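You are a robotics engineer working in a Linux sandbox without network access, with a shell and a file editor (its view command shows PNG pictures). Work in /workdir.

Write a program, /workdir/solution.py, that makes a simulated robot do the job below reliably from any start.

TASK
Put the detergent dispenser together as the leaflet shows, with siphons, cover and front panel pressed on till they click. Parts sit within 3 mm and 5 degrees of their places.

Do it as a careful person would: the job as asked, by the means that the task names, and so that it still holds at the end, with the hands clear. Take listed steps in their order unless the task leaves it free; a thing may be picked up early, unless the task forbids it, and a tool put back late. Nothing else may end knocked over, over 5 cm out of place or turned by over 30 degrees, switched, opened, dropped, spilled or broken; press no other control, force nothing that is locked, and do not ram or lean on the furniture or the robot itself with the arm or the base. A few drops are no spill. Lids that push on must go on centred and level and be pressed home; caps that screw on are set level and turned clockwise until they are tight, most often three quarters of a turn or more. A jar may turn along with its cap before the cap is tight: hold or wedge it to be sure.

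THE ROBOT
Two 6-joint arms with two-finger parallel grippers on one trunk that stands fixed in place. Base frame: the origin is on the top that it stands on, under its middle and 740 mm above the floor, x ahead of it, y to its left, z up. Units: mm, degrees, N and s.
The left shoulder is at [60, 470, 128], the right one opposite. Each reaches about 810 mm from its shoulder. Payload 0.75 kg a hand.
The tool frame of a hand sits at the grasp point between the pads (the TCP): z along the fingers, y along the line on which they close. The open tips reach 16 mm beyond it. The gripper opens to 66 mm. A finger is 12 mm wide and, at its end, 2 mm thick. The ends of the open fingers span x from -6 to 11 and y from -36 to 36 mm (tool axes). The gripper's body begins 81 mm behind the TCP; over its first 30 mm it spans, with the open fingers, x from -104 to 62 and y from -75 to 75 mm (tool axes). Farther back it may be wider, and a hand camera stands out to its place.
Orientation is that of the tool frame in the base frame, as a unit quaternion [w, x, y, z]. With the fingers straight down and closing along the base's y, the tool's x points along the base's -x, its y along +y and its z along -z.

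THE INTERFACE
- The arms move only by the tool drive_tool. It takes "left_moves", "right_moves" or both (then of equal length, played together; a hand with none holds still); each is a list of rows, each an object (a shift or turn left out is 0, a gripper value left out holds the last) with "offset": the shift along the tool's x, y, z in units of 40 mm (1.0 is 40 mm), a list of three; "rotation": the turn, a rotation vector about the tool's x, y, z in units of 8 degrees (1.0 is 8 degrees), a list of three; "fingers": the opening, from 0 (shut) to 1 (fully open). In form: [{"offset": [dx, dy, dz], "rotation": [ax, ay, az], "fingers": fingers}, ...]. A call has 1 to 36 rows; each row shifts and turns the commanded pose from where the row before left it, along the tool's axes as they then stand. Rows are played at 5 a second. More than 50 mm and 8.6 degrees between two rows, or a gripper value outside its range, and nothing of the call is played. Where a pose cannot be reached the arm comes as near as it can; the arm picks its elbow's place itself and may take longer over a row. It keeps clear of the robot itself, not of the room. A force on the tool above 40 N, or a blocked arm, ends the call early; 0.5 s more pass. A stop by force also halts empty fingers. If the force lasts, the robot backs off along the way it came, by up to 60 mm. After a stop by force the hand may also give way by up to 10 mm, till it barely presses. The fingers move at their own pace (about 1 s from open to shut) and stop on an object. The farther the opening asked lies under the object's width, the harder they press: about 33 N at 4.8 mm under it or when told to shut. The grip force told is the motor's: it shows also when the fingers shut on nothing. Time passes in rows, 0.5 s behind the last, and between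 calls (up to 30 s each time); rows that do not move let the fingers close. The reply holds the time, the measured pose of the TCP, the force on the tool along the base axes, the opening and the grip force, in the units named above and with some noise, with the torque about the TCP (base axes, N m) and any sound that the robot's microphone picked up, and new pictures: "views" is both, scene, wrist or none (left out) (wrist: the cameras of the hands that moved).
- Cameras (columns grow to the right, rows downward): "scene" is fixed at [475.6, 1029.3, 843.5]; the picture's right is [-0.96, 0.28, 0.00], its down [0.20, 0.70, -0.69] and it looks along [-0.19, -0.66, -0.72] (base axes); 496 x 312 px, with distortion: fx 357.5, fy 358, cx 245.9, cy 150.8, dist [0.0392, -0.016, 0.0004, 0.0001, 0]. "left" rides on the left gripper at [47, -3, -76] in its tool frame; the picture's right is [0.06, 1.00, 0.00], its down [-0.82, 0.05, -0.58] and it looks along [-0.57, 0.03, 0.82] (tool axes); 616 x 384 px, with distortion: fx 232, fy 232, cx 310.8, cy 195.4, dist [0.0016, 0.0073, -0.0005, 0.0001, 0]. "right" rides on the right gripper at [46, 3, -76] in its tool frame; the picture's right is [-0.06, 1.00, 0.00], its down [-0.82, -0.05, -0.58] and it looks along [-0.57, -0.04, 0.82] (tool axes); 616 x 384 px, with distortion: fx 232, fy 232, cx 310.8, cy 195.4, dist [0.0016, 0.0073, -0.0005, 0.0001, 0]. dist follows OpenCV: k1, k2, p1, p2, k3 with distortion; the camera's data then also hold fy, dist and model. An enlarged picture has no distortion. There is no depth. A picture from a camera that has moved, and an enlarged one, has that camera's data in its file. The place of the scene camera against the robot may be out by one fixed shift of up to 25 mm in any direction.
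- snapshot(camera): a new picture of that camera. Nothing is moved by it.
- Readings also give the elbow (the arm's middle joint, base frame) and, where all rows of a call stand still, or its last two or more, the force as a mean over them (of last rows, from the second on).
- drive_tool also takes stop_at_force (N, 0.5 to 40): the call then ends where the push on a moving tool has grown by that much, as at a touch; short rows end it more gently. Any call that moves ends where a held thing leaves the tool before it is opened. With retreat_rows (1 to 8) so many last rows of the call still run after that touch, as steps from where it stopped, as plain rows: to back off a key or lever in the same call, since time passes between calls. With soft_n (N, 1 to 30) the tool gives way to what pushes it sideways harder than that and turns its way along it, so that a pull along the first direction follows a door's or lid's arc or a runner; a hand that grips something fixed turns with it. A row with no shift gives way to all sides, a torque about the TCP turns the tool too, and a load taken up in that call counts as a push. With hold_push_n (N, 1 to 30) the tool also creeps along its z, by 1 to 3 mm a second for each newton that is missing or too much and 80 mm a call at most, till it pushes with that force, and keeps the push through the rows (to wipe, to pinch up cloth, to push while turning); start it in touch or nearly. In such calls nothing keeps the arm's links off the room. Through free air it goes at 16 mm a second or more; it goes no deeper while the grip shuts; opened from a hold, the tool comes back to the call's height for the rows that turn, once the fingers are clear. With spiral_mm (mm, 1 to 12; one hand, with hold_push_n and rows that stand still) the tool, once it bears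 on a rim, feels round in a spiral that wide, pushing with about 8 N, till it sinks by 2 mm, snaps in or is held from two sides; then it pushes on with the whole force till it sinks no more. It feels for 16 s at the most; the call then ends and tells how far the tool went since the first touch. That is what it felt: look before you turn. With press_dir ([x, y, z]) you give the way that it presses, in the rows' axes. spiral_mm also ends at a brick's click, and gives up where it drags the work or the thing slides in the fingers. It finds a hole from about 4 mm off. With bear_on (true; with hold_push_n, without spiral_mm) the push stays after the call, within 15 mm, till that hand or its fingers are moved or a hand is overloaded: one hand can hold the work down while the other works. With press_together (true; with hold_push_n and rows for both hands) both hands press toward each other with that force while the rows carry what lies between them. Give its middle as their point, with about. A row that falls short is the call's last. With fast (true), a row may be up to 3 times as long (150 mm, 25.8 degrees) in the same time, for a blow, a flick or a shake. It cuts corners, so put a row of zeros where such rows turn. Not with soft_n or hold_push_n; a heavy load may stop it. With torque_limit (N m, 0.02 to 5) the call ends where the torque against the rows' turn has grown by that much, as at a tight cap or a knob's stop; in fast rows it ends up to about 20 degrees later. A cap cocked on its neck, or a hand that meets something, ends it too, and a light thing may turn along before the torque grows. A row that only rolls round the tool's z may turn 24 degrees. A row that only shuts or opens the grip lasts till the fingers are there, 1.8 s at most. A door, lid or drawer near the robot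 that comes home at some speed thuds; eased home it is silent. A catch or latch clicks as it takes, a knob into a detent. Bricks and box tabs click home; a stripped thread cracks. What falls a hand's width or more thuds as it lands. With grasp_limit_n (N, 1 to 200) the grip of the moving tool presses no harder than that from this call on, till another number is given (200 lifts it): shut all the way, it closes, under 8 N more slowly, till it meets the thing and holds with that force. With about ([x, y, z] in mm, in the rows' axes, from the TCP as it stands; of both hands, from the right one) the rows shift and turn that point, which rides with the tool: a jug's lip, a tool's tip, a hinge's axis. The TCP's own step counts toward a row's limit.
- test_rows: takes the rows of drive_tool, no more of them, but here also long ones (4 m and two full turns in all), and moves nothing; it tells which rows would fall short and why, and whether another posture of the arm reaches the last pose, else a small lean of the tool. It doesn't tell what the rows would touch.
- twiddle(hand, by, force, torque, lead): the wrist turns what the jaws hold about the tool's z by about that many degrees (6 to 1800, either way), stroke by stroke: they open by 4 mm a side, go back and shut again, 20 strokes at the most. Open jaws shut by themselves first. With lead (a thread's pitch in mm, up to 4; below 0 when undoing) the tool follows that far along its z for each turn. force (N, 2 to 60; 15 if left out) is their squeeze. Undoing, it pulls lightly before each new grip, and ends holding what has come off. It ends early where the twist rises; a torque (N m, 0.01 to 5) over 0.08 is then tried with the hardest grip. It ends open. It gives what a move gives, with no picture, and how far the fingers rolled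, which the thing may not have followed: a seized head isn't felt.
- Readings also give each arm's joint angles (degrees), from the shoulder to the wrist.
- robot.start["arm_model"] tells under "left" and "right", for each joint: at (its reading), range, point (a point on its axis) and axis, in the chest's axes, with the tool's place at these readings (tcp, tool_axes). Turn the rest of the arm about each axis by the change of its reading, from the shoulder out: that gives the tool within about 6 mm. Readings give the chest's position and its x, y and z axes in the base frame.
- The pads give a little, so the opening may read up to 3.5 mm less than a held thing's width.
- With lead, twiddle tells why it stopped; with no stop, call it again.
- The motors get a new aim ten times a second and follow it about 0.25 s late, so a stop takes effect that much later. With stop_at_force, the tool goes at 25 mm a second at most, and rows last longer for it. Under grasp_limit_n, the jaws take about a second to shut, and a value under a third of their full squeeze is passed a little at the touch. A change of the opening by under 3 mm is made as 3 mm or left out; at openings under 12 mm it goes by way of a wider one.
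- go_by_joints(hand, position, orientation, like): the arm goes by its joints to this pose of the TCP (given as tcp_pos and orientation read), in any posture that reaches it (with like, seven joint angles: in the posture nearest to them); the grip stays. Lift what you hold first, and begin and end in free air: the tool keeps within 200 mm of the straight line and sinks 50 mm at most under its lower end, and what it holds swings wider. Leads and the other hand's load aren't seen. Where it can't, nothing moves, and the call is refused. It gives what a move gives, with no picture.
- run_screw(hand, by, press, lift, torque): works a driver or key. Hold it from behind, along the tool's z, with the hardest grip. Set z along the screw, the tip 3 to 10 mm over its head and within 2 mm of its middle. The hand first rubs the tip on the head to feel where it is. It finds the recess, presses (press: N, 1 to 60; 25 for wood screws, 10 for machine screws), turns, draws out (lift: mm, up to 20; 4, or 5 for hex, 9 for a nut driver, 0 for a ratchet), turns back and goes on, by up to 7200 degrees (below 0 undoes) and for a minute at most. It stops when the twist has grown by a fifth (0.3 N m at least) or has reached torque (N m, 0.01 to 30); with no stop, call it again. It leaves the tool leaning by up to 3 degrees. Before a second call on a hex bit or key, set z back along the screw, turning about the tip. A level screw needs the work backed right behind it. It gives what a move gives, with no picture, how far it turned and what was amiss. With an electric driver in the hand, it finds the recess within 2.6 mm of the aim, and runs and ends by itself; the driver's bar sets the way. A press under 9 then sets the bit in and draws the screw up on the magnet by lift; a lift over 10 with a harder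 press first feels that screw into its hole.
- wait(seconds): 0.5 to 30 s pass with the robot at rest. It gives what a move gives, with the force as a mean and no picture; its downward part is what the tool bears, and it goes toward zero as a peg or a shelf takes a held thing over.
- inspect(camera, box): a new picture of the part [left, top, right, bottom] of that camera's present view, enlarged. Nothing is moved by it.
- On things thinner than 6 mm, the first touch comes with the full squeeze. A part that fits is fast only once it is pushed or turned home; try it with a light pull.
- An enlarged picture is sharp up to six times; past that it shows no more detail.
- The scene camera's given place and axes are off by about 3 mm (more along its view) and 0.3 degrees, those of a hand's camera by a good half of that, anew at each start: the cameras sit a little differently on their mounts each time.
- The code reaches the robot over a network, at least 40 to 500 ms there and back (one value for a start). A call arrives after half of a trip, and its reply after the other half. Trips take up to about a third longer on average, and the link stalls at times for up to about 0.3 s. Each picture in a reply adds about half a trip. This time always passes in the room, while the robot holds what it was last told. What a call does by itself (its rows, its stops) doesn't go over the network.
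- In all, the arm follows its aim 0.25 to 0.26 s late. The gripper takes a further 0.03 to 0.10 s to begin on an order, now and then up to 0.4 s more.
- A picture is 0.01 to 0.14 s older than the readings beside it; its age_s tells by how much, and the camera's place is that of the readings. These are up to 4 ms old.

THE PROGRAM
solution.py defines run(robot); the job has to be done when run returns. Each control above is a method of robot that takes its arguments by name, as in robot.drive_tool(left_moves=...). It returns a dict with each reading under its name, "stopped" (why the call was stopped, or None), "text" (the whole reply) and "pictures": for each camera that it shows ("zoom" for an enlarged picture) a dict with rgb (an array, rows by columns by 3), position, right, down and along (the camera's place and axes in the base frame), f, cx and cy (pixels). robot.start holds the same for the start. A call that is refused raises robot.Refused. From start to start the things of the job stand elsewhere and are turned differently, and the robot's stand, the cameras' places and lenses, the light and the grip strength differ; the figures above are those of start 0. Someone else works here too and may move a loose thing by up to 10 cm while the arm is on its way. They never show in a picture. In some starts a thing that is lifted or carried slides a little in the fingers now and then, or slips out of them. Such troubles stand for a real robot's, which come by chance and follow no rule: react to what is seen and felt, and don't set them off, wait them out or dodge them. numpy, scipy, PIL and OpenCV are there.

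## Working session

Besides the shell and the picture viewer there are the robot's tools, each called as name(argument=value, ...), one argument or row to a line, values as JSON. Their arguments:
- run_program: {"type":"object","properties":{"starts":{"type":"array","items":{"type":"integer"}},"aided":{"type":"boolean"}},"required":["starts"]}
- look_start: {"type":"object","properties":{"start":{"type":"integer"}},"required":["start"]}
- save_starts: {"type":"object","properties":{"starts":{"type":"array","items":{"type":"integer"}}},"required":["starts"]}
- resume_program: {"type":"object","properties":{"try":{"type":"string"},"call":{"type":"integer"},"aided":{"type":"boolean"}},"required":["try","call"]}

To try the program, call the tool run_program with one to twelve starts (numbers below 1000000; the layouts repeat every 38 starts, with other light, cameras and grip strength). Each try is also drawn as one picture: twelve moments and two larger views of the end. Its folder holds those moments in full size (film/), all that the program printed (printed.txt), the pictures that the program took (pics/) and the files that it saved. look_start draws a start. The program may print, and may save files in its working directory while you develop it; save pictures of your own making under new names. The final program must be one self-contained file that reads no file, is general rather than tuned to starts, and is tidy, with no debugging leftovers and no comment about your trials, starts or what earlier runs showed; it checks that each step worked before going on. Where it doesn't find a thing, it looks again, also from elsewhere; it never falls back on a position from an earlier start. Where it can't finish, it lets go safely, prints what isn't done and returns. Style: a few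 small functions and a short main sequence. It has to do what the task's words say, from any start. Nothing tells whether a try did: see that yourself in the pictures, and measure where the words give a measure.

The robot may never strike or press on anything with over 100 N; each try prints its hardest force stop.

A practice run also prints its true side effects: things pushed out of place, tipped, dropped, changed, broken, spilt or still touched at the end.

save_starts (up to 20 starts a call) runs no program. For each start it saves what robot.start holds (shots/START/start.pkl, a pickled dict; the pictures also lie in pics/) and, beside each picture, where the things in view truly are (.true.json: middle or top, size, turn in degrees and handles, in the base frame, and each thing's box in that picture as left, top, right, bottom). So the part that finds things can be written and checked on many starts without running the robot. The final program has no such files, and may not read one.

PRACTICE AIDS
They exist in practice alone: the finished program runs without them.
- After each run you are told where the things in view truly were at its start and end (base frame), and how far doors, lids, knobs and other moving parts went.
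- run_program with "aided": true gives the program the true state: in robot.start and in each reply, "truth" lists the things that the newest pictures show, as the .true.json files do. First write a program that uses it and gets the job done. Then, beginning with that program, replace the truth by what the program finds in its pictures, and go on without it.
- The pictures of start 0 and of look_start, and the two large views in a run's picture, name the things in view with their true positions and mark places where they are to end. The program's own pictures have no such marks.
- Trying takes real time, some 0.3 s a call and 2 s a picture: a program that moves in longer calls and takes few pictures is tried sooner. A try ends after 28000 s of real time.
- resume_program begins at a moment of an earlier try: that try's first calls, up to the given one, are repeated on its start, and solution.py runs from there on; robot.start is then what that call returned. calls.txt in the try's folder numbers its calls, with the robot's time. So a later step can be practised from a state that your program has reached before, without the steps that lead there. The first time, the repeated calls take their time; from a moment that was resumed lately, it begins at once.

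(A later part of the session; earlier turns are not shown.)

```bash
cd /workdir && cp -r src src_026 && wc -l src/* && cat src/a_geom.py src/b_arm.py
```

```text
   51 src/a_geom.py
  175 src/b_arm.py
  236 src/c_track.py
  148 src/d_parts.py
  120 src/e_plan.py
  281 src/f_see.py
  196 src/g_do.py
   20 src/z_main.py
 1227 total
import contextlib
import copy
import functools
import itertools

import cv2
import numpy as np
from scipy.spatial import ConvexHull
from scipy.spatial.transform import Rotation

inv, norm = np.linalg.inv, np.linalg.norm


# ---------------------------------------------------------------- geometry (mm, degrees)

def turn(axis, degrees):
    """A rigid turn about 'x', 'y', 'z' or a vector."""
    axis = np.eye(3)["xyz".index(axis)] if isinstance(axis, str) else unit(axis)
    return pose((0, 0, 0), cv2.Rodrigues(axis * np.radians(degrees))[0])


def pose(position, axes=np.eye(3)):
    T = np.eye(4)
    T[:3, :3], T[:3, 3] = axes, position
    return T


def shift(x, y, z):
    return pose((x, y, z))


def unit(v):
    return np.asarray(v, float) / norm(v, axis=-1, keepdims=True)


def apply(T, points):
    return np.asarray(points, float) @ T[:3, :3].T + T[:3, 3]


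def nudged(T, step):
    """T shifted by step[:3] and turned about its own origin by the rotation vector step[3:]."""
    return pose(T[:3, 3] + step[:3], Rotation.from_rotvec(step[3:], degrees=True).as_matrix() @ T[:3, :3])


def between(A, B):
    """The step that nudges A onto B."""
    return np.r_[B[:3, 3] - A[:3, 3], Rotation.from_matrix(B[:3, :3] @ A[:3, :3].T).as_rotvec(degrees=True)]


def heading(v):
    return np.degrees(np.arctan2(v[1], v[0]))


# ---------------------------------------------------------------- the arms

UPPER_ARM, FOREARM, WRIST, BEND = 305.9, 300.0, 199.8, 11.31
SHOULDERS = {"left": np.array([60.0, 470, 128]), "right": np.array([60.0, -470, 128])}
LOWEST, HIGHEST = np.array([-172, -101, 16, -150, 8, -173]), np.array([172, 67, 174, 150, 124, 173])
PLAY = np.array([0.3, 0.45, 0.35, 0.1, 0.12, 0.28])  # half of each joint's friction band
FINEST = np.array([0.05, 0.06, 0.07, 0.1, 0.1, 0.14])  # joint errors that are not worth a move
UNSURE = np.diag([12, 12, 2, 0.2, 0.2, 2, 0.5, 1, 1, 3, 3, 4]) ** 2  # of an arm's base and joint readings
DOWN = np.diag([-1.0, 1, -1, 1])
FULLY_OPEN = 66.0
STRONGEST = 33.0  # the push (N) at which pressing ends


class Trouble(Exception):
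    """A step cannot be done as planned."""


def forward(q):
    """The tool's pose about the shoulder at these joint angles."""
    waist = turn("z", q[0])
    upper, fore = waist @ turn("y", q[1] + BEND), waist @ turn("y", q[1] + q[2])
    tool = fore @ turn("z", q[3]) @ turn("y", q[4]) @ turn("z", q[5])
    return pose(UPPER_ARM * upper[:3, 2] + FOREARM * fore[:3, 2] + WRIST * tool[:3, 2], tool[:3, :3])


def inverse(T):
    """Joint angles for one or many tool poses about the shoulder; nan where it is too far."""
    x, y, z = np.moveaxis(T[..., :3, 3] - WRIST * T[..., :3, 2], -1, 0)
    far, waist, lean = np.sqrt(x * x + y * y + z * z), np.arctan2(y, x), np.arctan2(np.hypot(x, y), z)
    with np.errstate(invalid="ignore"):
        upper = lean - np.arccos((UPPER_ARM ** 2 + far ** 2 - FOREARM ** 2) / (2 * UPPER_ARM * far))
        fore = lean + np.arccos((FOREARM ** 2 + far ** 2 - UPPER_ARM ** 2) / (2 * FOREARM * far))
    c, s, cf, sf = (f(a)[..., None] for a in (waist, fore) for f in (np.cos, np.sin))
    ahead, side, up = c * T[..., 0, :3] + s * T[..., 1, :3], c * T[..., 1, :3] - s * T[..., 0, :3], T[..., 2, :3]
    across, along = cf * ahead - sf * up, sf * ahead + cf * up
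    wrist = (np.arctan2(side[..., 2], across[..., 2]), np.arccos(np.clip(along[..., 2], -1, 1)),
             np.arctan2(along[..., 1], -along[..., 0]))
    return np.degrees(np.stack([waist, upper, fore - upper, *wrist], -1)) + [0, -BEND, BEND, 0, 0, 0]


def camera_pose(picture):
    u, _, v = np.linalg.svd(np.c_[picture["right"], picture["down"], picture["along"]])
    return pose(picture["position"], u @ v)


class Arm:
    """One arm. It learns from pictures where its shoulder stands (base) and how far its joints misread (zero)."""

    def __init__(self, robot, hand):
        self.robot, self.hand, self.lens = robot, hand, robot.start["pictures"][hand]
        self.base, self.zero, self.doubt = pose(SHOULDERS[hand]), np.zeros(6), UNSURE
        self.clicks, self.holding = 0, False
        self.note(robot.start)
        self.aim, self.mount = self.q, inv(self.tool) @ camera_pose(self.lens)

    @property
    def tool(self):
        return self.base @ forward(self.q + self.zero)

    def joints(self, tools):
        return inverse(inv(self.base) @ tools) - self.zero

    def freedom(self, tools):
        """Degrees between these poses and the nearest joint limit; negative where they are out of reach."""
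        q = self.joints(tools)
        return np.nan_to_num(np.minimum(q - LOWEST, HIGHEST - q).min(-1), nan=-99)

    def note(self, reply):
        w, x, y, z = reply[self.hand + "_orientation"]
        self.q = inverse(pose(reply[self.hand + "_tcp_pos"] - SHOULDERS[self.hand], Rotation.from_quat([x, y, z, w]).as_matrix()))
        self.width = reply[self.hand + "_gripper_width"]
        self.force = self.base[:3, :3] @ reply.get(self.hand + "_mean force", reply[self.hand + "_ft_force"])
        self.clicks += "snap" in reply["text"] or "click" in reply["text"]

    def send(self, rows):
        """Plays rows; false if they were stopped."""
        for k in range(0, len(rows), 36):
            try:
                reply = self.robot.drive_tool(**{self.hand + "_moves": rows[k:k + 36]})
            except self.robot.Refused as refusal:
                raise Trouble(str(refusal))
            self.note(reply)
            if reply["stopped"]:
                self.aim = self.q
            if self.holding and ("left the tool" in (reply["stopped"] or "") or self.width < 0.4):
                self.holding = False
                raise Trouble("the part slipped out of the fingers")
            if reply["stopped"]:
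                return False
        return True

    def grip(self, opening):
        if abs(opening - self.width) > 1:
            self.send([{"fingers": float(np.clip(opening / FULLY_OPEN, 0, 1))}] + [{}] * 2)

    def follow(self, path, gain=0.5):
        """Goes through these joint angles; false if it was stopped. It learns that share of its miss.

        A joint that has to turn is aimed past its mark by its friction, the others are left slack."""
        start, here, aims = self.q, self.q, [self.aim]
        for q in path:
            if not np.all((q > LOWEST - 3) & (q < HIGHEST + 1.5)):
                raise Trouble("a pose is out of reach")
            turning = np.abs(q - here) > FINEST
            aim, here = np.where(turning, q + PLAY * np.sign(q - here), here), np.where(turning, q, here)
            aims += list(np.linspace(aims[-1], aim, int(np.abs(aim - aims[-1]) @ [1, 1, 1, 0.8, 0.8, 0.6] / 3.6) + 2)[1:])
        steps = [between(np.eye(4), inv(forward(a)) @ forward(b)) for a, b in zip(aims, aims[1:])]
        done = self.send([{"offset": list(s[:3] / 40), "rotation": list(s[3:] / 8)} for s in steps] + [{}] * 2)
        if done:
            miss = self.q - here
            self.aim = aims[-1] + gain * turning * miss.clip(-0.6, 0.6) + (gain > 0) * 0.8 * (miss - miss.clip(-0.9, 0.9))
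        self.doubt[6:, 6:] += np.eye(6) * 0.3 ** 2 * min(1, norm(self.q - start) / 40)
        return done

    def settle(self, target, within):
        """Corrects the pose in free air until it is as near to the target as asked."""
        for tries in range(9):
            miss = norm(between(self.tool, target) * (1, 1, 0.4, 1.2, 1.2, 1.6))
            if miss < within or tries == 8 or not self.follow([self.joints(target)], 0.3):
                break
        if miss > within + 2.5:
            raise Trouble("the hand does not get to where it is sent")

    def glide(self, target, way, force=12.0, pace=4.0):
        """Goes in short steps along the line that leads this way to the target, until a click or until
        something resists with that force. Returns the distance that is left."""
        clicks, lag, bent = self.clicks, 0.0, np.zeros(6)
        left = asked = (target - self.tool)[:3, 3] @ way
        while (asked > 0 or lag > 1.5) and lag < 30 and self.clicks == clicks:
            asked -= min(pace, asked) if lag < 1.5 else 1.5
            if not self.follow([self.joints(shift(*way * -asked) @ target) - bent], 0):
                break
            left = (target - self.tool)[:3, 3] @ way
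            lag, push = left - asked, -self.force @ way
            if push > max(force, STRONGEST) or (push > force and lag > 1.8) or left < 1:
                break
            if push < 7:
                self.aim = self.aim + 0.25 * np.clip(self.q - self.joints(shift(*way * -asked) @ target), -0.5, 0.5)
            else:
                bent += 0.4 * np.clip(self.q - self.joints(shift(*way * -left) @ target), -0.5, 0.5)
        if lag > 1.5:
            self.follow([self.q])
        return (target - self.tool)[:3, 3] @ way

    def camera(self, change=np.zeros(12)):
        return nudged(self.base, change[:6]) @ forward(self.q + self.zero + change[6:]) @ self.mount

    def sway(self):
        """How the camera moves with each of the twelve learnt numbers."""
        return np.array([between(self.camera(), self.camera(e)) for e in 0.01 * np.eye(12)]).T * 100

    def learn(self, camera, covariance):
        """Takes in that the camera was found at this pose."""
        for _ in range(3):
            H = self.sway()
            expected = H @ self.doubt @ H.T
            gain = self.doubt @ H.T @ inv(expected)
            change = gain @ between(self.camera(), camera)
            self.base, self.zero = nudged(self.base, change[:6]), self.zero + change[6:]
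        self.doubt = self.doubt - gain @ (expected - covariance) @ gain.T + np.diag([0.3, 0.3, 0.2, 0, 0, 0] + [0.12] * 6) ** 2

    def picture(self, points=None, margin=10):
        """A picture of the whole view, or enlarged round these points."""
        size = np.array(self.lens["rgb"].shape[1::-1], float)
        low, high = np.zeros(2), size
        if points is not None:
            p = apply(inv(self.camera()), points)
            px = self.lens["f"] * p[:, :2] / np.maximum(p[:, 2:], 10) + [self.lens["cx"], self.lens["cy"]]
            low, high = np.clip(px.min(0) - margin, 0, size), np.clip(px.max(0) + margin, 0, size)
        span = size * np.clip(((high - low) / size).max(), 0.17, 1)
        corner = np.clip((low + high - span) / 2, 0, size - span)
        box = [int(v) for v in np.r_[corner, corner + span]]
        return self.robot.inspect(camera=self.hand, box=box)["pictures"]["zoom"]
```

```bash
cd /workdir && cat src/c_track.py src/d_parts.py
```

```text
# ---------------------------------------------------------------- fitting shapes to the edges in pictures

def circle(radius, z):
    return [(radius * np.cos(a), radius * np.sin(a), z) for a in np.linspace(0, 2 * np.pi, 13)]


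class Shape:
    """A solid made of boxes (x0, x1, y0, y1, z0, z1), with points along the edges that a camera can see.

    marks are further lines as point lists; tube is (radius, z0, z1) of a round body; rounding gives the radius
    of the edges; pale says that its upward faces look brighter than what lies beside them, and tint which way
    its colour differs from that behind it; clutter is the share of further edges that it shows, and
    ornaments are the corners of patches that may show any."""

    def __init__(self, boxes, marks=(), hidden=(), tube=None, rounding=lambda p, t: 0, pale=False, trim=0.0,
                 clutter=0.0, ornaments=()):
        self.boxes = np.array(list(boxes) + list(hidden), float).reshape(-1, 3, 2)
        self.tube, self.pale, self.tint, self.clutter, self.ornaments = tube, pale, np.zeros(3), clutter, ornaments
        rows = [self.creases(box, trim) for box in self.boxes[:len(boxes)]] + [self.line(m) for m in marks]
        rows = np.vstack(rows + [np.zeros((0, 12))])
        self.points, self.tangents, self.faces = rows[:, :3], rows[:, 3:6], rows[:, 6:].reshape(-1, 2, 3)
        self.radii = np.array([rounding(p, t) for p, t in zip(self.points, self.tangents)], float)
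        self.corners = np.array([c for box in self.boxes for c in itertools.product(*box)])
        ends = self.corners if tube is None else np.vstack([circle(tube[0], z) for z in tube[1:]])
        self.hull = ends[ConvexHull(ends).vertices]

    @functools.cache
    def cloud(self, spacing):
        """Points all over the faces of the boxes."""
        faces = []
        for box, axis in itertools.product(self.boxes, range(3)):
            ticks = [box[k] if k == axis else np.linspace(*box[k], int(np.ptp(box[k]) / spacing) + 2) for k in range(3)]
            faces.append(np.stack(np.meshgrid(*ticks), -1).reshape(-1, 3))
        return np.unique(np.vstack(faces), axis=0)

    def contains(self, points, margin=0.0):
        p = points[:, None]
        return ((p > self.boxes[..., 0] - margin) & (p < self.boxes[..., 1] + margin)).all(2).any(1)

    def creases(self, box, trim):
        rows = []
        for a, i, j in itertools.product(range(3), (0, 1), (0, 1)):
            b, c = (a + 1) % 3, (a + 2) % 3
            u, v = np.eye(3)[b] * (2 * i - 1), np.eye(3)[c] * (2 * j - 1)
            length = box[a, 1] - box[a, 0] - 2 * trim
            n = int(max(0, np.ceil(length / 1.5)))
            p = np.zeros((n, 3))
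            p[:, a], p[:, b], p[:, c] = box[a, 0] + trim + (np.arange(n) + 0.5) * length / max(n, 1), box[b, i], box[c, j]
            free = ~np.any([self.contains(p + 0.1 * d) for d in (u + v, u - v, v - u)], axis=0)
            rows.append(np.c_[p, np.tile(np.r_[np.eye(3)[a], u, v], (n, 1))][free])
        return np.vstack(rows)

    @staticmethod
    def line(points):
        rows = []
        for a, b in zip(np.array(points[:-1], float), np.array(points[1:], float)):
            n = int(np.ceil(norm(b - a) / 1.5))
            rows += [np.r_[a + (b - a) * (k + 0.5) / n, unit(b - a), np.zeros(6)] for k in range(n)]
        return np.array(rows)

    def hides(self, eye, points):
        """Which of the points lie behind this solid as seen from eye (both in its own frame)."""
        ray = (points - eye).astype(np.float32)
        scale = 1 / np.where(np.abs(ray) < 1e-6, np.float32(1e-6), ray)
        near, far = np.float32(0), (1 - 0.05 / norm(ray, axis=1))[:, None]
        for k in range(3):
            a, b = (scale[:, k, None] * np.float32(self.boxes[:, k, s] + d - eye[k]) for s, d in ((0, 0.02), (1, -0.02)))
            near, far = np.maximum(near, np.minimum(a, b)), np.minimum(far, np.maximum(a, b))
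        return (near < far).any(1)

    def outline(self, eye):
        """Points, tangents and face normals of the edges that face eye."""
        if self.tube is None:
            keep = ~self.hides(eye, self.points)
            p, t, faces = self.points[keep], self.tangents[keep], self.faces[keep]
            corner, rim = faces.sum(1), unit(np.cross(t, eye - p))
            rim *= np.sign((rim * corner).sum(1, keepdims=True))
            both_seen = (np.einsum("nkc,nc->nk", faces, eye - p) > 0).all(1, keepdims=True)
            return p + self.radii[keep, None] * (np.where(both_seen, corner * 0.707, rim) - corner), t, faces
        r, z0, z1 = self.tube
        graze = np.arccos(min(1, r / max(r, np.hypot(eye[0], eye[1]))))
        toward = np.arctan2(eye[1], eye[0])
        rows = [self.line([(r * np.cos(a), r * np.sin(a), z) for z in (z0 + 1, z1 - 2)]) for a in (toward - graze, toward + graze)]
        ring = np.linspace(-np.pi, np.pi, 48, endpoint=False)
        for z, radius, face_seen in ((z0, r, eye[2] < z0), (z1 - 0.45, r - 0.45, eye[2] > z1)):
            a = toward + ring[(np.abs(ring) > graze) == face_seen]
            rows.append(np.c_[radius * np.cos(a), radius * np.sin(a), z + 0 * a, -np.sin(a), np.cos(a), np.zeros((len(a), 7))])
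        rows = np.vstack(rows)
        return rows[:, :3], rows[:, 3:6], rows[:, 6:].reshape(-1, 2, 3)


class View:
    """One picture without distortion and its camera's pose (z along the view); blind lists bodies that block it."""

    def __init__(self, picture, camera, blind=()):
        self.rgb = rgb = picture["rgb"]
        self.f, self.centre, self.camera = picture["f"], np.array([picture["cx"], picture["cy"]]), camera
        r, g, b = cv2.split(cv2.GaussianBlur(rgb.astype(np.float32), (0, 0), 0.6))
        grey = (r + g + b) / 3
        self.planes = cv2.merge([20 * np.sqrt(grey + 8), 70 * (r - b) / (grey + 25), 70 * (g - (r + b) / 2) / (grey + 25)])
        self.free = np.zeros(rgb.shape[:2], np.uint8)
        self.free[3:-3, 3:-3] = 1
        for hull in blind:
            outline = cv2.convexHull(np.round(self.project(hull)).astype(np.int32))
            cv2.fillConvexPoly(self.free, outline, 0)
            cv2.polylines(self.free, [outline], True, 0, 5)

    def project(self, points):
        p = apply(inv(self.camera), points)
        return self.centre + self.f * p[..., :2] / np.maximum(p[..., 2:], 1)

    def at_height(self, px, z):
        """Where the rays through these pixels meet a level plane."""
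        px = np.atleast_2d(px)
        rays = np.c_[(px - self.centre) / self.f, np.ones(len(px))] @ self.camera[:3, :3].T
        return self.camera[:3, 3] + rays * (z - self.camera[2, 3]) / np.minimum(rays[:, 2:], -0.05)

    def shows(self, px):
        h, w = self.free.shape
        return self.free[np.clip(px[..., 1], 0, h - 1).astype(int), np.clip(px[..., 0], 0, w - 1).astype(int)] > 0

    def frames(self, points):
        px = self.project(points)
        return np.all((px > 0) & (px < self.free.shape[::-1]))

    def read(self, image, px):
        px = px.astype(np.float32)
        return cv2.remap(image, px[..., 0], px[..., 1], cv2.INTER_LINEAR, borderMode=cv2.BORDER_REPLICATE)

    def visible_edges(self, shape, T, others, limit):
        """World points and tangents of a shape's edges in this view, a side of each, and how the picture changes toward it."""
        eye = self.camera[:3, 3]
        p, t, faces = shape.outline(apply(inv(T), eye))
        p, t, faces = apply(T, p), t @ T[:3, :3].T, faces @ T[:3, :3].T
        px = self.project(p)
        length = norm(self.project(p + 1.5 * t) - px, axis=1)
        keep = self.shows(px) & ((p - eye) @ self.camera[:3, 2] > 20) & (length > 0.3 * self.f / norm(p - eye, axis=1))
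        keep &= (np.arange(len(p)) * 0.618034) % 1 < min(1, limit / max(1, keep.sum())) * np.minimum(1, length / 2)
        for other, place in others:
            keep[keep] = ~other.hides(apply(inv(place), eye), apply(inv(place), p[keep]))
        p, t, faces = p[keep], t[keep], faces[keep]
        seen = np.einsum("nkc,nc->nk", faces, eye - p) > 0
        lit = shape.pale & (faces[..., 2] > 0.85) & seen
        tinted = ((seen.sum(1) == 1) | bool(shape.tube))[:, None] & shape.tint.any()
        side = -(np.where(tinted, seen, lit)[..., None] * faces[:, ::-1]).sum(1)
        side += apply(T, shape.corners.mean(0)) - p if shape.tube else 0
        return p, t, side, np.where(tinted, shape.tint, (1, 0, 0))

    def measure(self, p, t, side, change, reach):
        """The strongest steps in the picture across each edge point: normals, offsets (pixels) and strengths."""
        px = self.project(p)
        along = unit(self.project(p + 0.1 * t) - px)
        normal = along[:, ::-1] * [1, -1]
        line = px[:, None] + np.arange(-reach - 2, reach + 3)[:, None] * normal[:, None]
        taps = [self.read(self.planes, line + k * along[:, None]) for k in (-2, 0, 2)]
        slope = np.gradient(sum(taps) / 3, axis=1)
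        power = norm(slope, axis=2)
        a, b, c = power[:, :-2], power[:, 1:-1], power[:, 2:]
        offset = np.arange(-reach - 1, reach + 2) + 0.5 * (a - c) / np.minimum(a - 2 * b + c, -1e-6)
        skew = norm(taps[2] - taps[0], axis=2)[:, 1:-1] / 4
        strength = (b >= a) * (b > c) * b ** 2 / (b ** 2 + 9 * skew ** 2 + 12) * (0.75 + 0.25 * b / (b + 12))
        change = change * np.sign(((self.project(p + 0.1 * side) - px) * normal).sum(1, keepdims=True))
        wrong = np.einsum("nkc,nc->nk", slope[:, 1:-1], change) < -0.3 * b
        strength *= np.where(wrong, np.where(change[:, :1] == 0, 0.15, 0.3), 1) * self.shows(line[:, 1:-1])
        best = np.argsort(-strength, axis=1)[:, :3 if reach < 6 else 7]
        return normal, np.take_along_axis(offset, best, 1), np.take_along_axis(strength, best, 1)

    def sensitivity(self, p, normal, pivot):
        """Pixels that each point moves along its normal per mm and per degree about the pivot."""
        c = apply(inv(self.camera), p)
        g = np.c_[normal, -(normal * c[:, :2]).sum(1) / c[:, 2]] * self.f / c[:, 2:] @ self.camera[:3, :3].T
        return np.c_[g, np.radians(np.cross(p - pivot, g))]


def best_steps(J, offset, strength, spread, bias, starts, count):
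    """Steps that bring many edge points onto steps in the pictures, from several random beginnings, the best first.

    The few points that alone tell some way of moving count for more than the many along a long edge."""
    prior = inv(spread @ spread.T)
    lever = np.sqrt(np.einsum("ni,ij,nj->n", J, inv(J.T @ J + prior), J))
    vote = np.minimum(lever / lever.mean(), 8)
    step = np.random.default_rng(0).normal(size=(starts, 6)) @ spread.T * np.linspace(0, 1.2, starts)[:, None] ** 0.5
    wide = np.sqrt(((J @ spread) ** 2).sum(1))[:, None, None] * (0.3 if starts > 1 else 0)
    JJ = (J[:, :, None] * J[:, None]).reshape(-1, 36)
    for share in (1, 1, 0.7, 0.5, 0.35, 0.25, 0.15, 0.1, 0, 0, 0):
        sigma = np.maximum(1.0, wide * share)
        miss = offset[:, None] - (J @ step.T)[..., None]
        like = strength[:, None] * np.exp(-0.5 * (miss / sigma) ** 2)
        total = like.sum(2) + 0.15
        weight, pull = (x.sum(2) / total * vote[:, None] / (2 + sigma[..., 0] ** 2) for x in (like, like * miss))
        H = (weight.T @ JJ).reshape(-1, 6, 6) + prior
        match = vote @ like.max(2) / vote.sum()
        score = match - 1.5 * ((step + bias) @ prior * (step + bias)).sum(1) / len(J)
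        step = step + np.linalg.solve(H, (pull.T @ J - (step + bias) @ prior)[..., None])[..., 0]
    chosen = []
    for k in np.argsort(-score):
        if len(chosen) < count and all(np.abs(J @ (step[k] - step[j])).max() > 2.5 for j in chosen):
            chosen.append(k)
    return [(step[k], score[k], match[k], inv(H[k])) for k in chosen]


class Fit:
    """Moves a group of shapes, as one body, onto the edges in the views.

    spread is how far the body may be off (6 numbers or a 6 x 6 factor). The result is its pose, the share of
    its visible edges that were found (match), how many points were seen, and the remaining doubt."""

    def __init__(self, views, group, guess, spread, others=(), starts=200):
        spread = np.diag(spread) if np.ndim(spread) == 1 else spread
        found = [(0.0, 0.0, 0, guess, spread @ spread.T)]
        for search, limit, share in ((1, 350, 0.045), (0.3, 350, 0.012), (0, 700, 0.006), (0, 700, 0)):
            better, keep = [], 1 + int(min(starts, 200) * share)
            for *_, T, _ in found:
                J, offset, strength = self.collect(views, group, T, others, spread * search, limit)
                if len(J) >= 12:
                    steps = best_steps(J, offset, strength, spread, between(guess, T), int(1 + starts * search ** 2), keep if search == 1 else 1)
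                    better += [(score, match, len(J), nudged(T, step), covariance) for step, score, match, covariance in steps]
            found = sorted(better, key=lambda f: -f[0])[:keep] or found
        _, self.match, self.seen, self.pose, self.covariance = found[0]
        self.doubt = np.sqrt(np.diag(self.covariance))

    @staticmethod
    def collect(views, group, body, others, spread, limit):
        placed = [(shape, body @ T) for shape, T in group]
        rows = [(np.zeros((0, 6)), np.zeros((0, 7)), np.zeros((0, 7)))]
        for view, (k, (shape, T)) in itertools.product(views, enumerate(placed)):
            p, t, *looks = view.visible_edges(shape, T, placed[:k] + placed[k + 1:] + list(others), limit)
            if len(p):
                sway = max(norm(view.sensitivity(p, np.tile(n, (len(p), 1)), body[:3, 3]) @ spread, axis=1).mean()
                           for n in np.eye(2))
                normal, *found = view.measure(p, t, *looks, int(min(3 + 2.5 * sway, 120)))
                rows.append((view.sensitivity(p, normal, body[:3, 3]),
                             *(np.pad(x, ((0, 0), (0, 7 - x.shape[1]))) for x in found)))
        return (np.vstack(x) for x in zip(*rows))


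# ---------------------------------------------------------------- the things of the job
# The work frame has its origin on the table under the tray's middle; x points to the inserts, y to the back wall.

DECK, FLOOR, RIM = 11.4, 15.4, 63.3  # heights of the board's top and of the tray's floor and rim
X, Y, Z = np.eye(3)
TINTS = {"pale": (0, 0, 0), "teal": (0, -1, 2.5), "yellow": (0, 1, 3), "blue": (0, -2, 0)}  # in a view's planes


def mirrored(boxes, axis):
    """The boxes together with their mirror images."""
    boxes = np.array(boxes, float).reshape(-1, 3, 2)
    images = boxes.copy()
    images[:, axis] = -boxes[:, axis, ::-1]
    return list(np.vstack([boxes, images]).reshape(-1, 6))


def moved(boxes, x, y):
    return [np.add(box, (x, x, y, y, 0, 0)) for box in boxes]


def rectangle(x0, x1, y0, y1, z):
    return [(x0, y0, z), (x1, y0, z), (x1, y1, z), (x0, y1, z), (x0, y0, z)]


TRAY = Shape(
    mirrored([(82.4, 85.2, -100, 100, DECK, RIM), (84, 89.5, -89.3, 100, 49, 51.5)], 0)
    + mirrored([(-85.2, 85.2, 97.3, 100, DECK, RIM)], 1) + [(-85.2, 85.2, -100, 100, DECK, FLOOR)]
    + moved(mirrored(mirrored([(2, 5, 91.3, 99, 14, 56)], 0), 1), 8, 0) + mirrored([(-84, -76.5, 2, 5, 14, 56)], 1)
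    + mirrored([(28.2, 64, 15.3, 18.2, 14, 25.3), (28.2, 64, 71.8, 74.7, 14, 25.3)], 1)
    + mirrored(moved(mirrored([(5.5, 10, -112.5, -99, 23.5, 45.3)], 0) + [(-10, 10, -112.5, -109.9, 23.5, 45.3)], 55, 0), 0),
    marks=[rectangle(18.1, 73.9, y - 7.9, y + 7.9, FLOOR + 0.2) for y in (-45, 45)], pale=True)
BOARD = Shape(
    [(-350, 350, -174.5, 124.5, 0, 11)] + mirrored([(85.3, 94, -30, 30, 5, 18)], 0) + mirrored([(-30, 30, 100.2, 109, 5, 18)], 1)
    + moved(mirrored([(2, 9, -25, 25, 5, 23)], 0), -155.5, -5)
    + moved(mirrored(mirrored([(2, 9, 58.2, 82.2, 5, 23)], 0), 1), -225.5, -5))
FIXED = [(TRAY, np.eye(4)), (BOARD, np.eye(4))]
DIVIDER = Shape([(-96.7, 96.7, -1.55, 1.55, 0, 48)] + mirrored([(2, 5.1, -7.5, 7.5, 3, 40)], 0), pale=True)
BAFFLE = Shape([(-43.7, 43.7, -1.5, 1.5, 0, 38), (-13.9, 13.9, -1.5, 1.5, 30, 54)], pale=True, clutter=np.inf)
INSERT = Shape(
    mirrored([(32.2, 34.9, -25.9, 25.9, 0, 40)], 0) + mirrored([(-34.9, 34.9, 23.2, 25.9, 0, 40)], 1) + [(-34.9, 34.9, -25.9, 25.9, 0, 2.5)],
    marks=[circle(2.8, 30)], pale=True, trim=4, clutter=0.33,
    rounding=lambda p, t: 0 if norm(p[:2]) < 10 else 4 if p[2] < 1 or t[2] else 1.1)
SIPHON = Shape([], hidden=[(-7, 7, -7, 7, 0, 35)], tube=(8, 0, 35), clutter=np.inf)
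COVER = Shape(
    mirrored([(23.9, 39.2, -100.1, 100.1, 5, 7.4)], 0) + mirrored([(-39.2, 39.2, 66, 100.1, 5, 7.4)], 1)
    + [(-39.2, 39.2, -44.2, 44.2, 5, 7.4), (-19.8, 19.8, -5.8, 5.8, 6, 25)], hidden=[(-20, 20, -40, 40, 0, 6)], pale=True)
PANEL = Shape(
    [(-95.1, 95.1, -15.6, 0, 0, 72)] + mirrored([(47.1, 63, -1, 12.8, 34.1, 44), (50, 60.1, 4.6, 10.7, 19, 35), (50, 60.1, 9, 10.7, 15, 20)], 0),
    pale=True, rounding=lambda p, t: 1.2 * (p[1] < 0.1),
    ornaments=np.array([list(itertools.product(x, [-15.8], z)) for x, z in (((-90, 0), (42, 66)), ((-54, 54), (3, 36)))]))

FINGER = np.array([(16, 6, 0, 2), (-31, 21, 3, 24), (-50, 30, 5, 26), (-72, 21, 5, 26)], float)  # z, half width, inside, outside
HAND = Shape([(-28, 28, -75, 75, -100, -73), (28, 64, -12, 8, -89, -68), (-106, -58, -29, 29, -142, -96), (-38, 30, -35, 35, -230, -86)])


def pinches(point, closing, approach, width, room, tilts=(0,), gap=7.0, cost=0.0):
    """Grips, tilted about the closing line, whose foremost corners go room beyond a point: (pose, width, opening, cost)."""
    grips = []
    for tilt, side in itertools.product(tilts, (1, -1)):
        z, y = turn(closing, tilt)[:3, :3] @ approach, side * closing
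        x = np.cross(y, z)
        tip = point + approach * room - 6 * np.sign(round(x @ approach, 3)) * x
        grips.append((pose(tip - 16 * z, np.c_[x, y, z]), width, min(FULLY_OPEN, width + 2 * gap), cost))
    return grips


class Part:
    """A loose part. Its own frame is upright as it goes in.

    It is lined up at the first of its levels (heights above its goal), turned by one of its skews to gain room, and
    set straight at the second. turns are the yaws that look the same; rests are the ways in which it may be put down,
    lies the further ways in which it may be found; it may be let go drop mm above its goal; push is where it is
    pressed till it clicks; seat is the part that it sits on."""

    def __init__(self, name, shape, colour, goal, levels, grips, skews=(0,), turns=(0, 180), rests=(), lies=(),
                 drop=0, push=None, holder=None, seat=None):
        self.name, self.shape, self.colour, self.goal, self.levels, self.skews = name, copy.copy(shape), colour, goal, levels, skews
        self.shape.tint = np.array(TINTS[colour])
        self.turns, self.rests, self.drop, self.push, self.seat = [turn("z", a) for a in turns], rests, drop, push, seat
        self.grips, self.widths, self.openings, self.costs = map(np.array, zip(*[(S @ T, *more) for S in self.turns for T, *more in grips]))
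        self.lies, self.middle = [*rests, *lies], shape.boxes.min(0)[:, 0] / 2 + shape.boxes.max(0)[:, 1] / 2
        self.twin = shift(*self.middle * (1, 0, 1)) @ turn("y", 180) @ shift(*self.middle * (-1, 0, -1))  # the other way up
        self.pose, self.last_seen, self.sure, self.moved, self.clicked, self.done = None, holder, False, False, False, False
        self.failures = np.zeros(len(self.grips))

    def resting(self, T):
        """T raised or lowered so that the part stands on the board."""
        return shift(0, 0, DECK - apply(T, self.shape.hull)[:, 2].min()) @ T

    def oddness(self, T):
        """How unlikely the part is to lie so: aslant along its length, leaning, or upside down."""
        up = np.abs(T[2, :3])
        leaning = np.arccos(min(1, max(up[2], norm(up[:2]) if self.shape.tube else up[:2].max())))
        return 0.25 * up[0] * norm(T[:2, 0]) * (not self.shape.tube) + min(0.1, leaning / 2) + 0.1 * (T[2, 2] < -0.8)

    def look_alikes(self, T):
        """The poses of a pale part that are easily taken for this one: lying the other way up, or standing back to front."""
        if abs(T[2, 2]) < 0.8:
            return [T @ self.twin] * (self.colour == "pale")
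        return [T @ shift(0, self.shape.boxes[0, 1].sum(), 0) @ turn("z", 180)] * (len(self.turns) == 1)

    def alike(self, A, B):
        near = norm(apply(A, self.middle) - apply(B, self.middle)) < 8
        return near and any(norm(between(A @ S, B)[3:]) < 20 for S in self.turns)

    def miss(self, T):
        """The step from the goal to this pose, about the part's middle."""
        middle = shift(*self.middle)
        step = min((between(self.goal @ S @ middle, T @ middle) for S in self.turns), key=lambda step: norm(step[3:]))
        return step * (1, 1, 1, 1, 1, self.shape.tube is None)

    def in_line(self, T):
        """Whether the part, lying so, is straight at or over its goal."""
        miss = self.miss(T)
        return norm(miss[:2]) < 2.6 and norm(miss[3:]) < 4.5 and abs(miss[5]) * np.ptp(self.shape.corners) < 400


def leaflet():
    """The parts in the order in which they go in."""
    flips = (0, 20, -20, 37, -37, 45, -45, 53, -53)
    upright, lying = np.eye(4), turn("x", 90)
    parts = [
        Part("long divider", DIVIDER, "pale", shift(8, 0, FLOOR) @ turn("z", 90), (55, 45),
             pinches((23, 0, 30), Y, -Z, 3, 10) + pinches((0, 4.5, 29), X, -Y, 10, 2.3, flips, cost=2), skews=(11, -11),
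             rests=[lying], lies=[turn("x", 60), turn("x", 35), upright], drop=20, holder=shift(-225.5, -5, DECK) @ turn("z", 90)),
        Part("liquid baffle", BAFFLE, "teal", shift(-38, 0, FLOOR), (55, 45),
             pinches((0, 0, 38), Y, -Z, 3, 10) + pinches((0, 0, 47), X, -Y, 28, 1, flips, cost=2), skews=(-18, 18),
             rests=[lying], lies=[turn("x", 60), turn("x", 35), upright], holder=shift(-155.5, -5, DECK) @ turn("z", 90))]
    places = (("bleach", "yellow", 45), ("softener", "blue", -45))
    box_grips = (pinches((0, 0, 33), Y, -Z, 52, 9) + pinches((0, 24.6, 33), Y, -Z, 2.5, 9, gap=6, cost=2)
                 + [g for way in (X, Z) for g in pinches((0, 0, 20), Y, way, 52, 6, flips, cost=3)]
                 + pinches((0, 0, 20), Y, -Z, 52, 6, flips[3:], cost=3) + pinches((0, 20, 20), Z, -Y, 40, 12, flips, cost=3)
                 + pinches((28, 0, 20), Z, -X, 40, 12, flips, cost=3))
    parts += [Part(name + " insert", INSERT, colour, shift(46, y, FLOOR), (55,), box_grips,
                   rests=[upright, turn("y", 90)], lies=[lying, turn("x", 180)]) for name, colour, y in places]
    parts += [Part(name + " siphon", SIPHON, colour, shift(46, y, FLOOR + 4), (34,),
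                   pinches((0, 0, 29), Y, -Z, 16, 7, gap=6) + pinches((0, 0, 25), X, -Y, 16, 6, flips, gap=6, cost=1),
                   turns=range(0, 360, 30), rests=[upright, lying], push=(0, 0, 35), seat=insert)
              for (name, colour, y), insert in zip(places, parts[2:])]
    return parts + [
        Part("cover", COVER, "pale", shift(46, 0, RIM - 5), (14,),
             pinches((0, 0, 18), Y, -Z, 12, 7), rests=[upright], push=(0, 0, 25)),
        Part("front panel", PANEL, "pale", shift(0, -115.4, DECK), (44,),
             pinches((0, -7.8, 58), Y, -Z, 15.6, 10, gap=5)
             + [g for x in (55, -55) for g in pinches((x, 6.4, 41), X, -Y, 16, 5.4, flips, cost=2)],
             turns=(0,), rests=[upright, lying], push=(0, -7.8, 72))]
```

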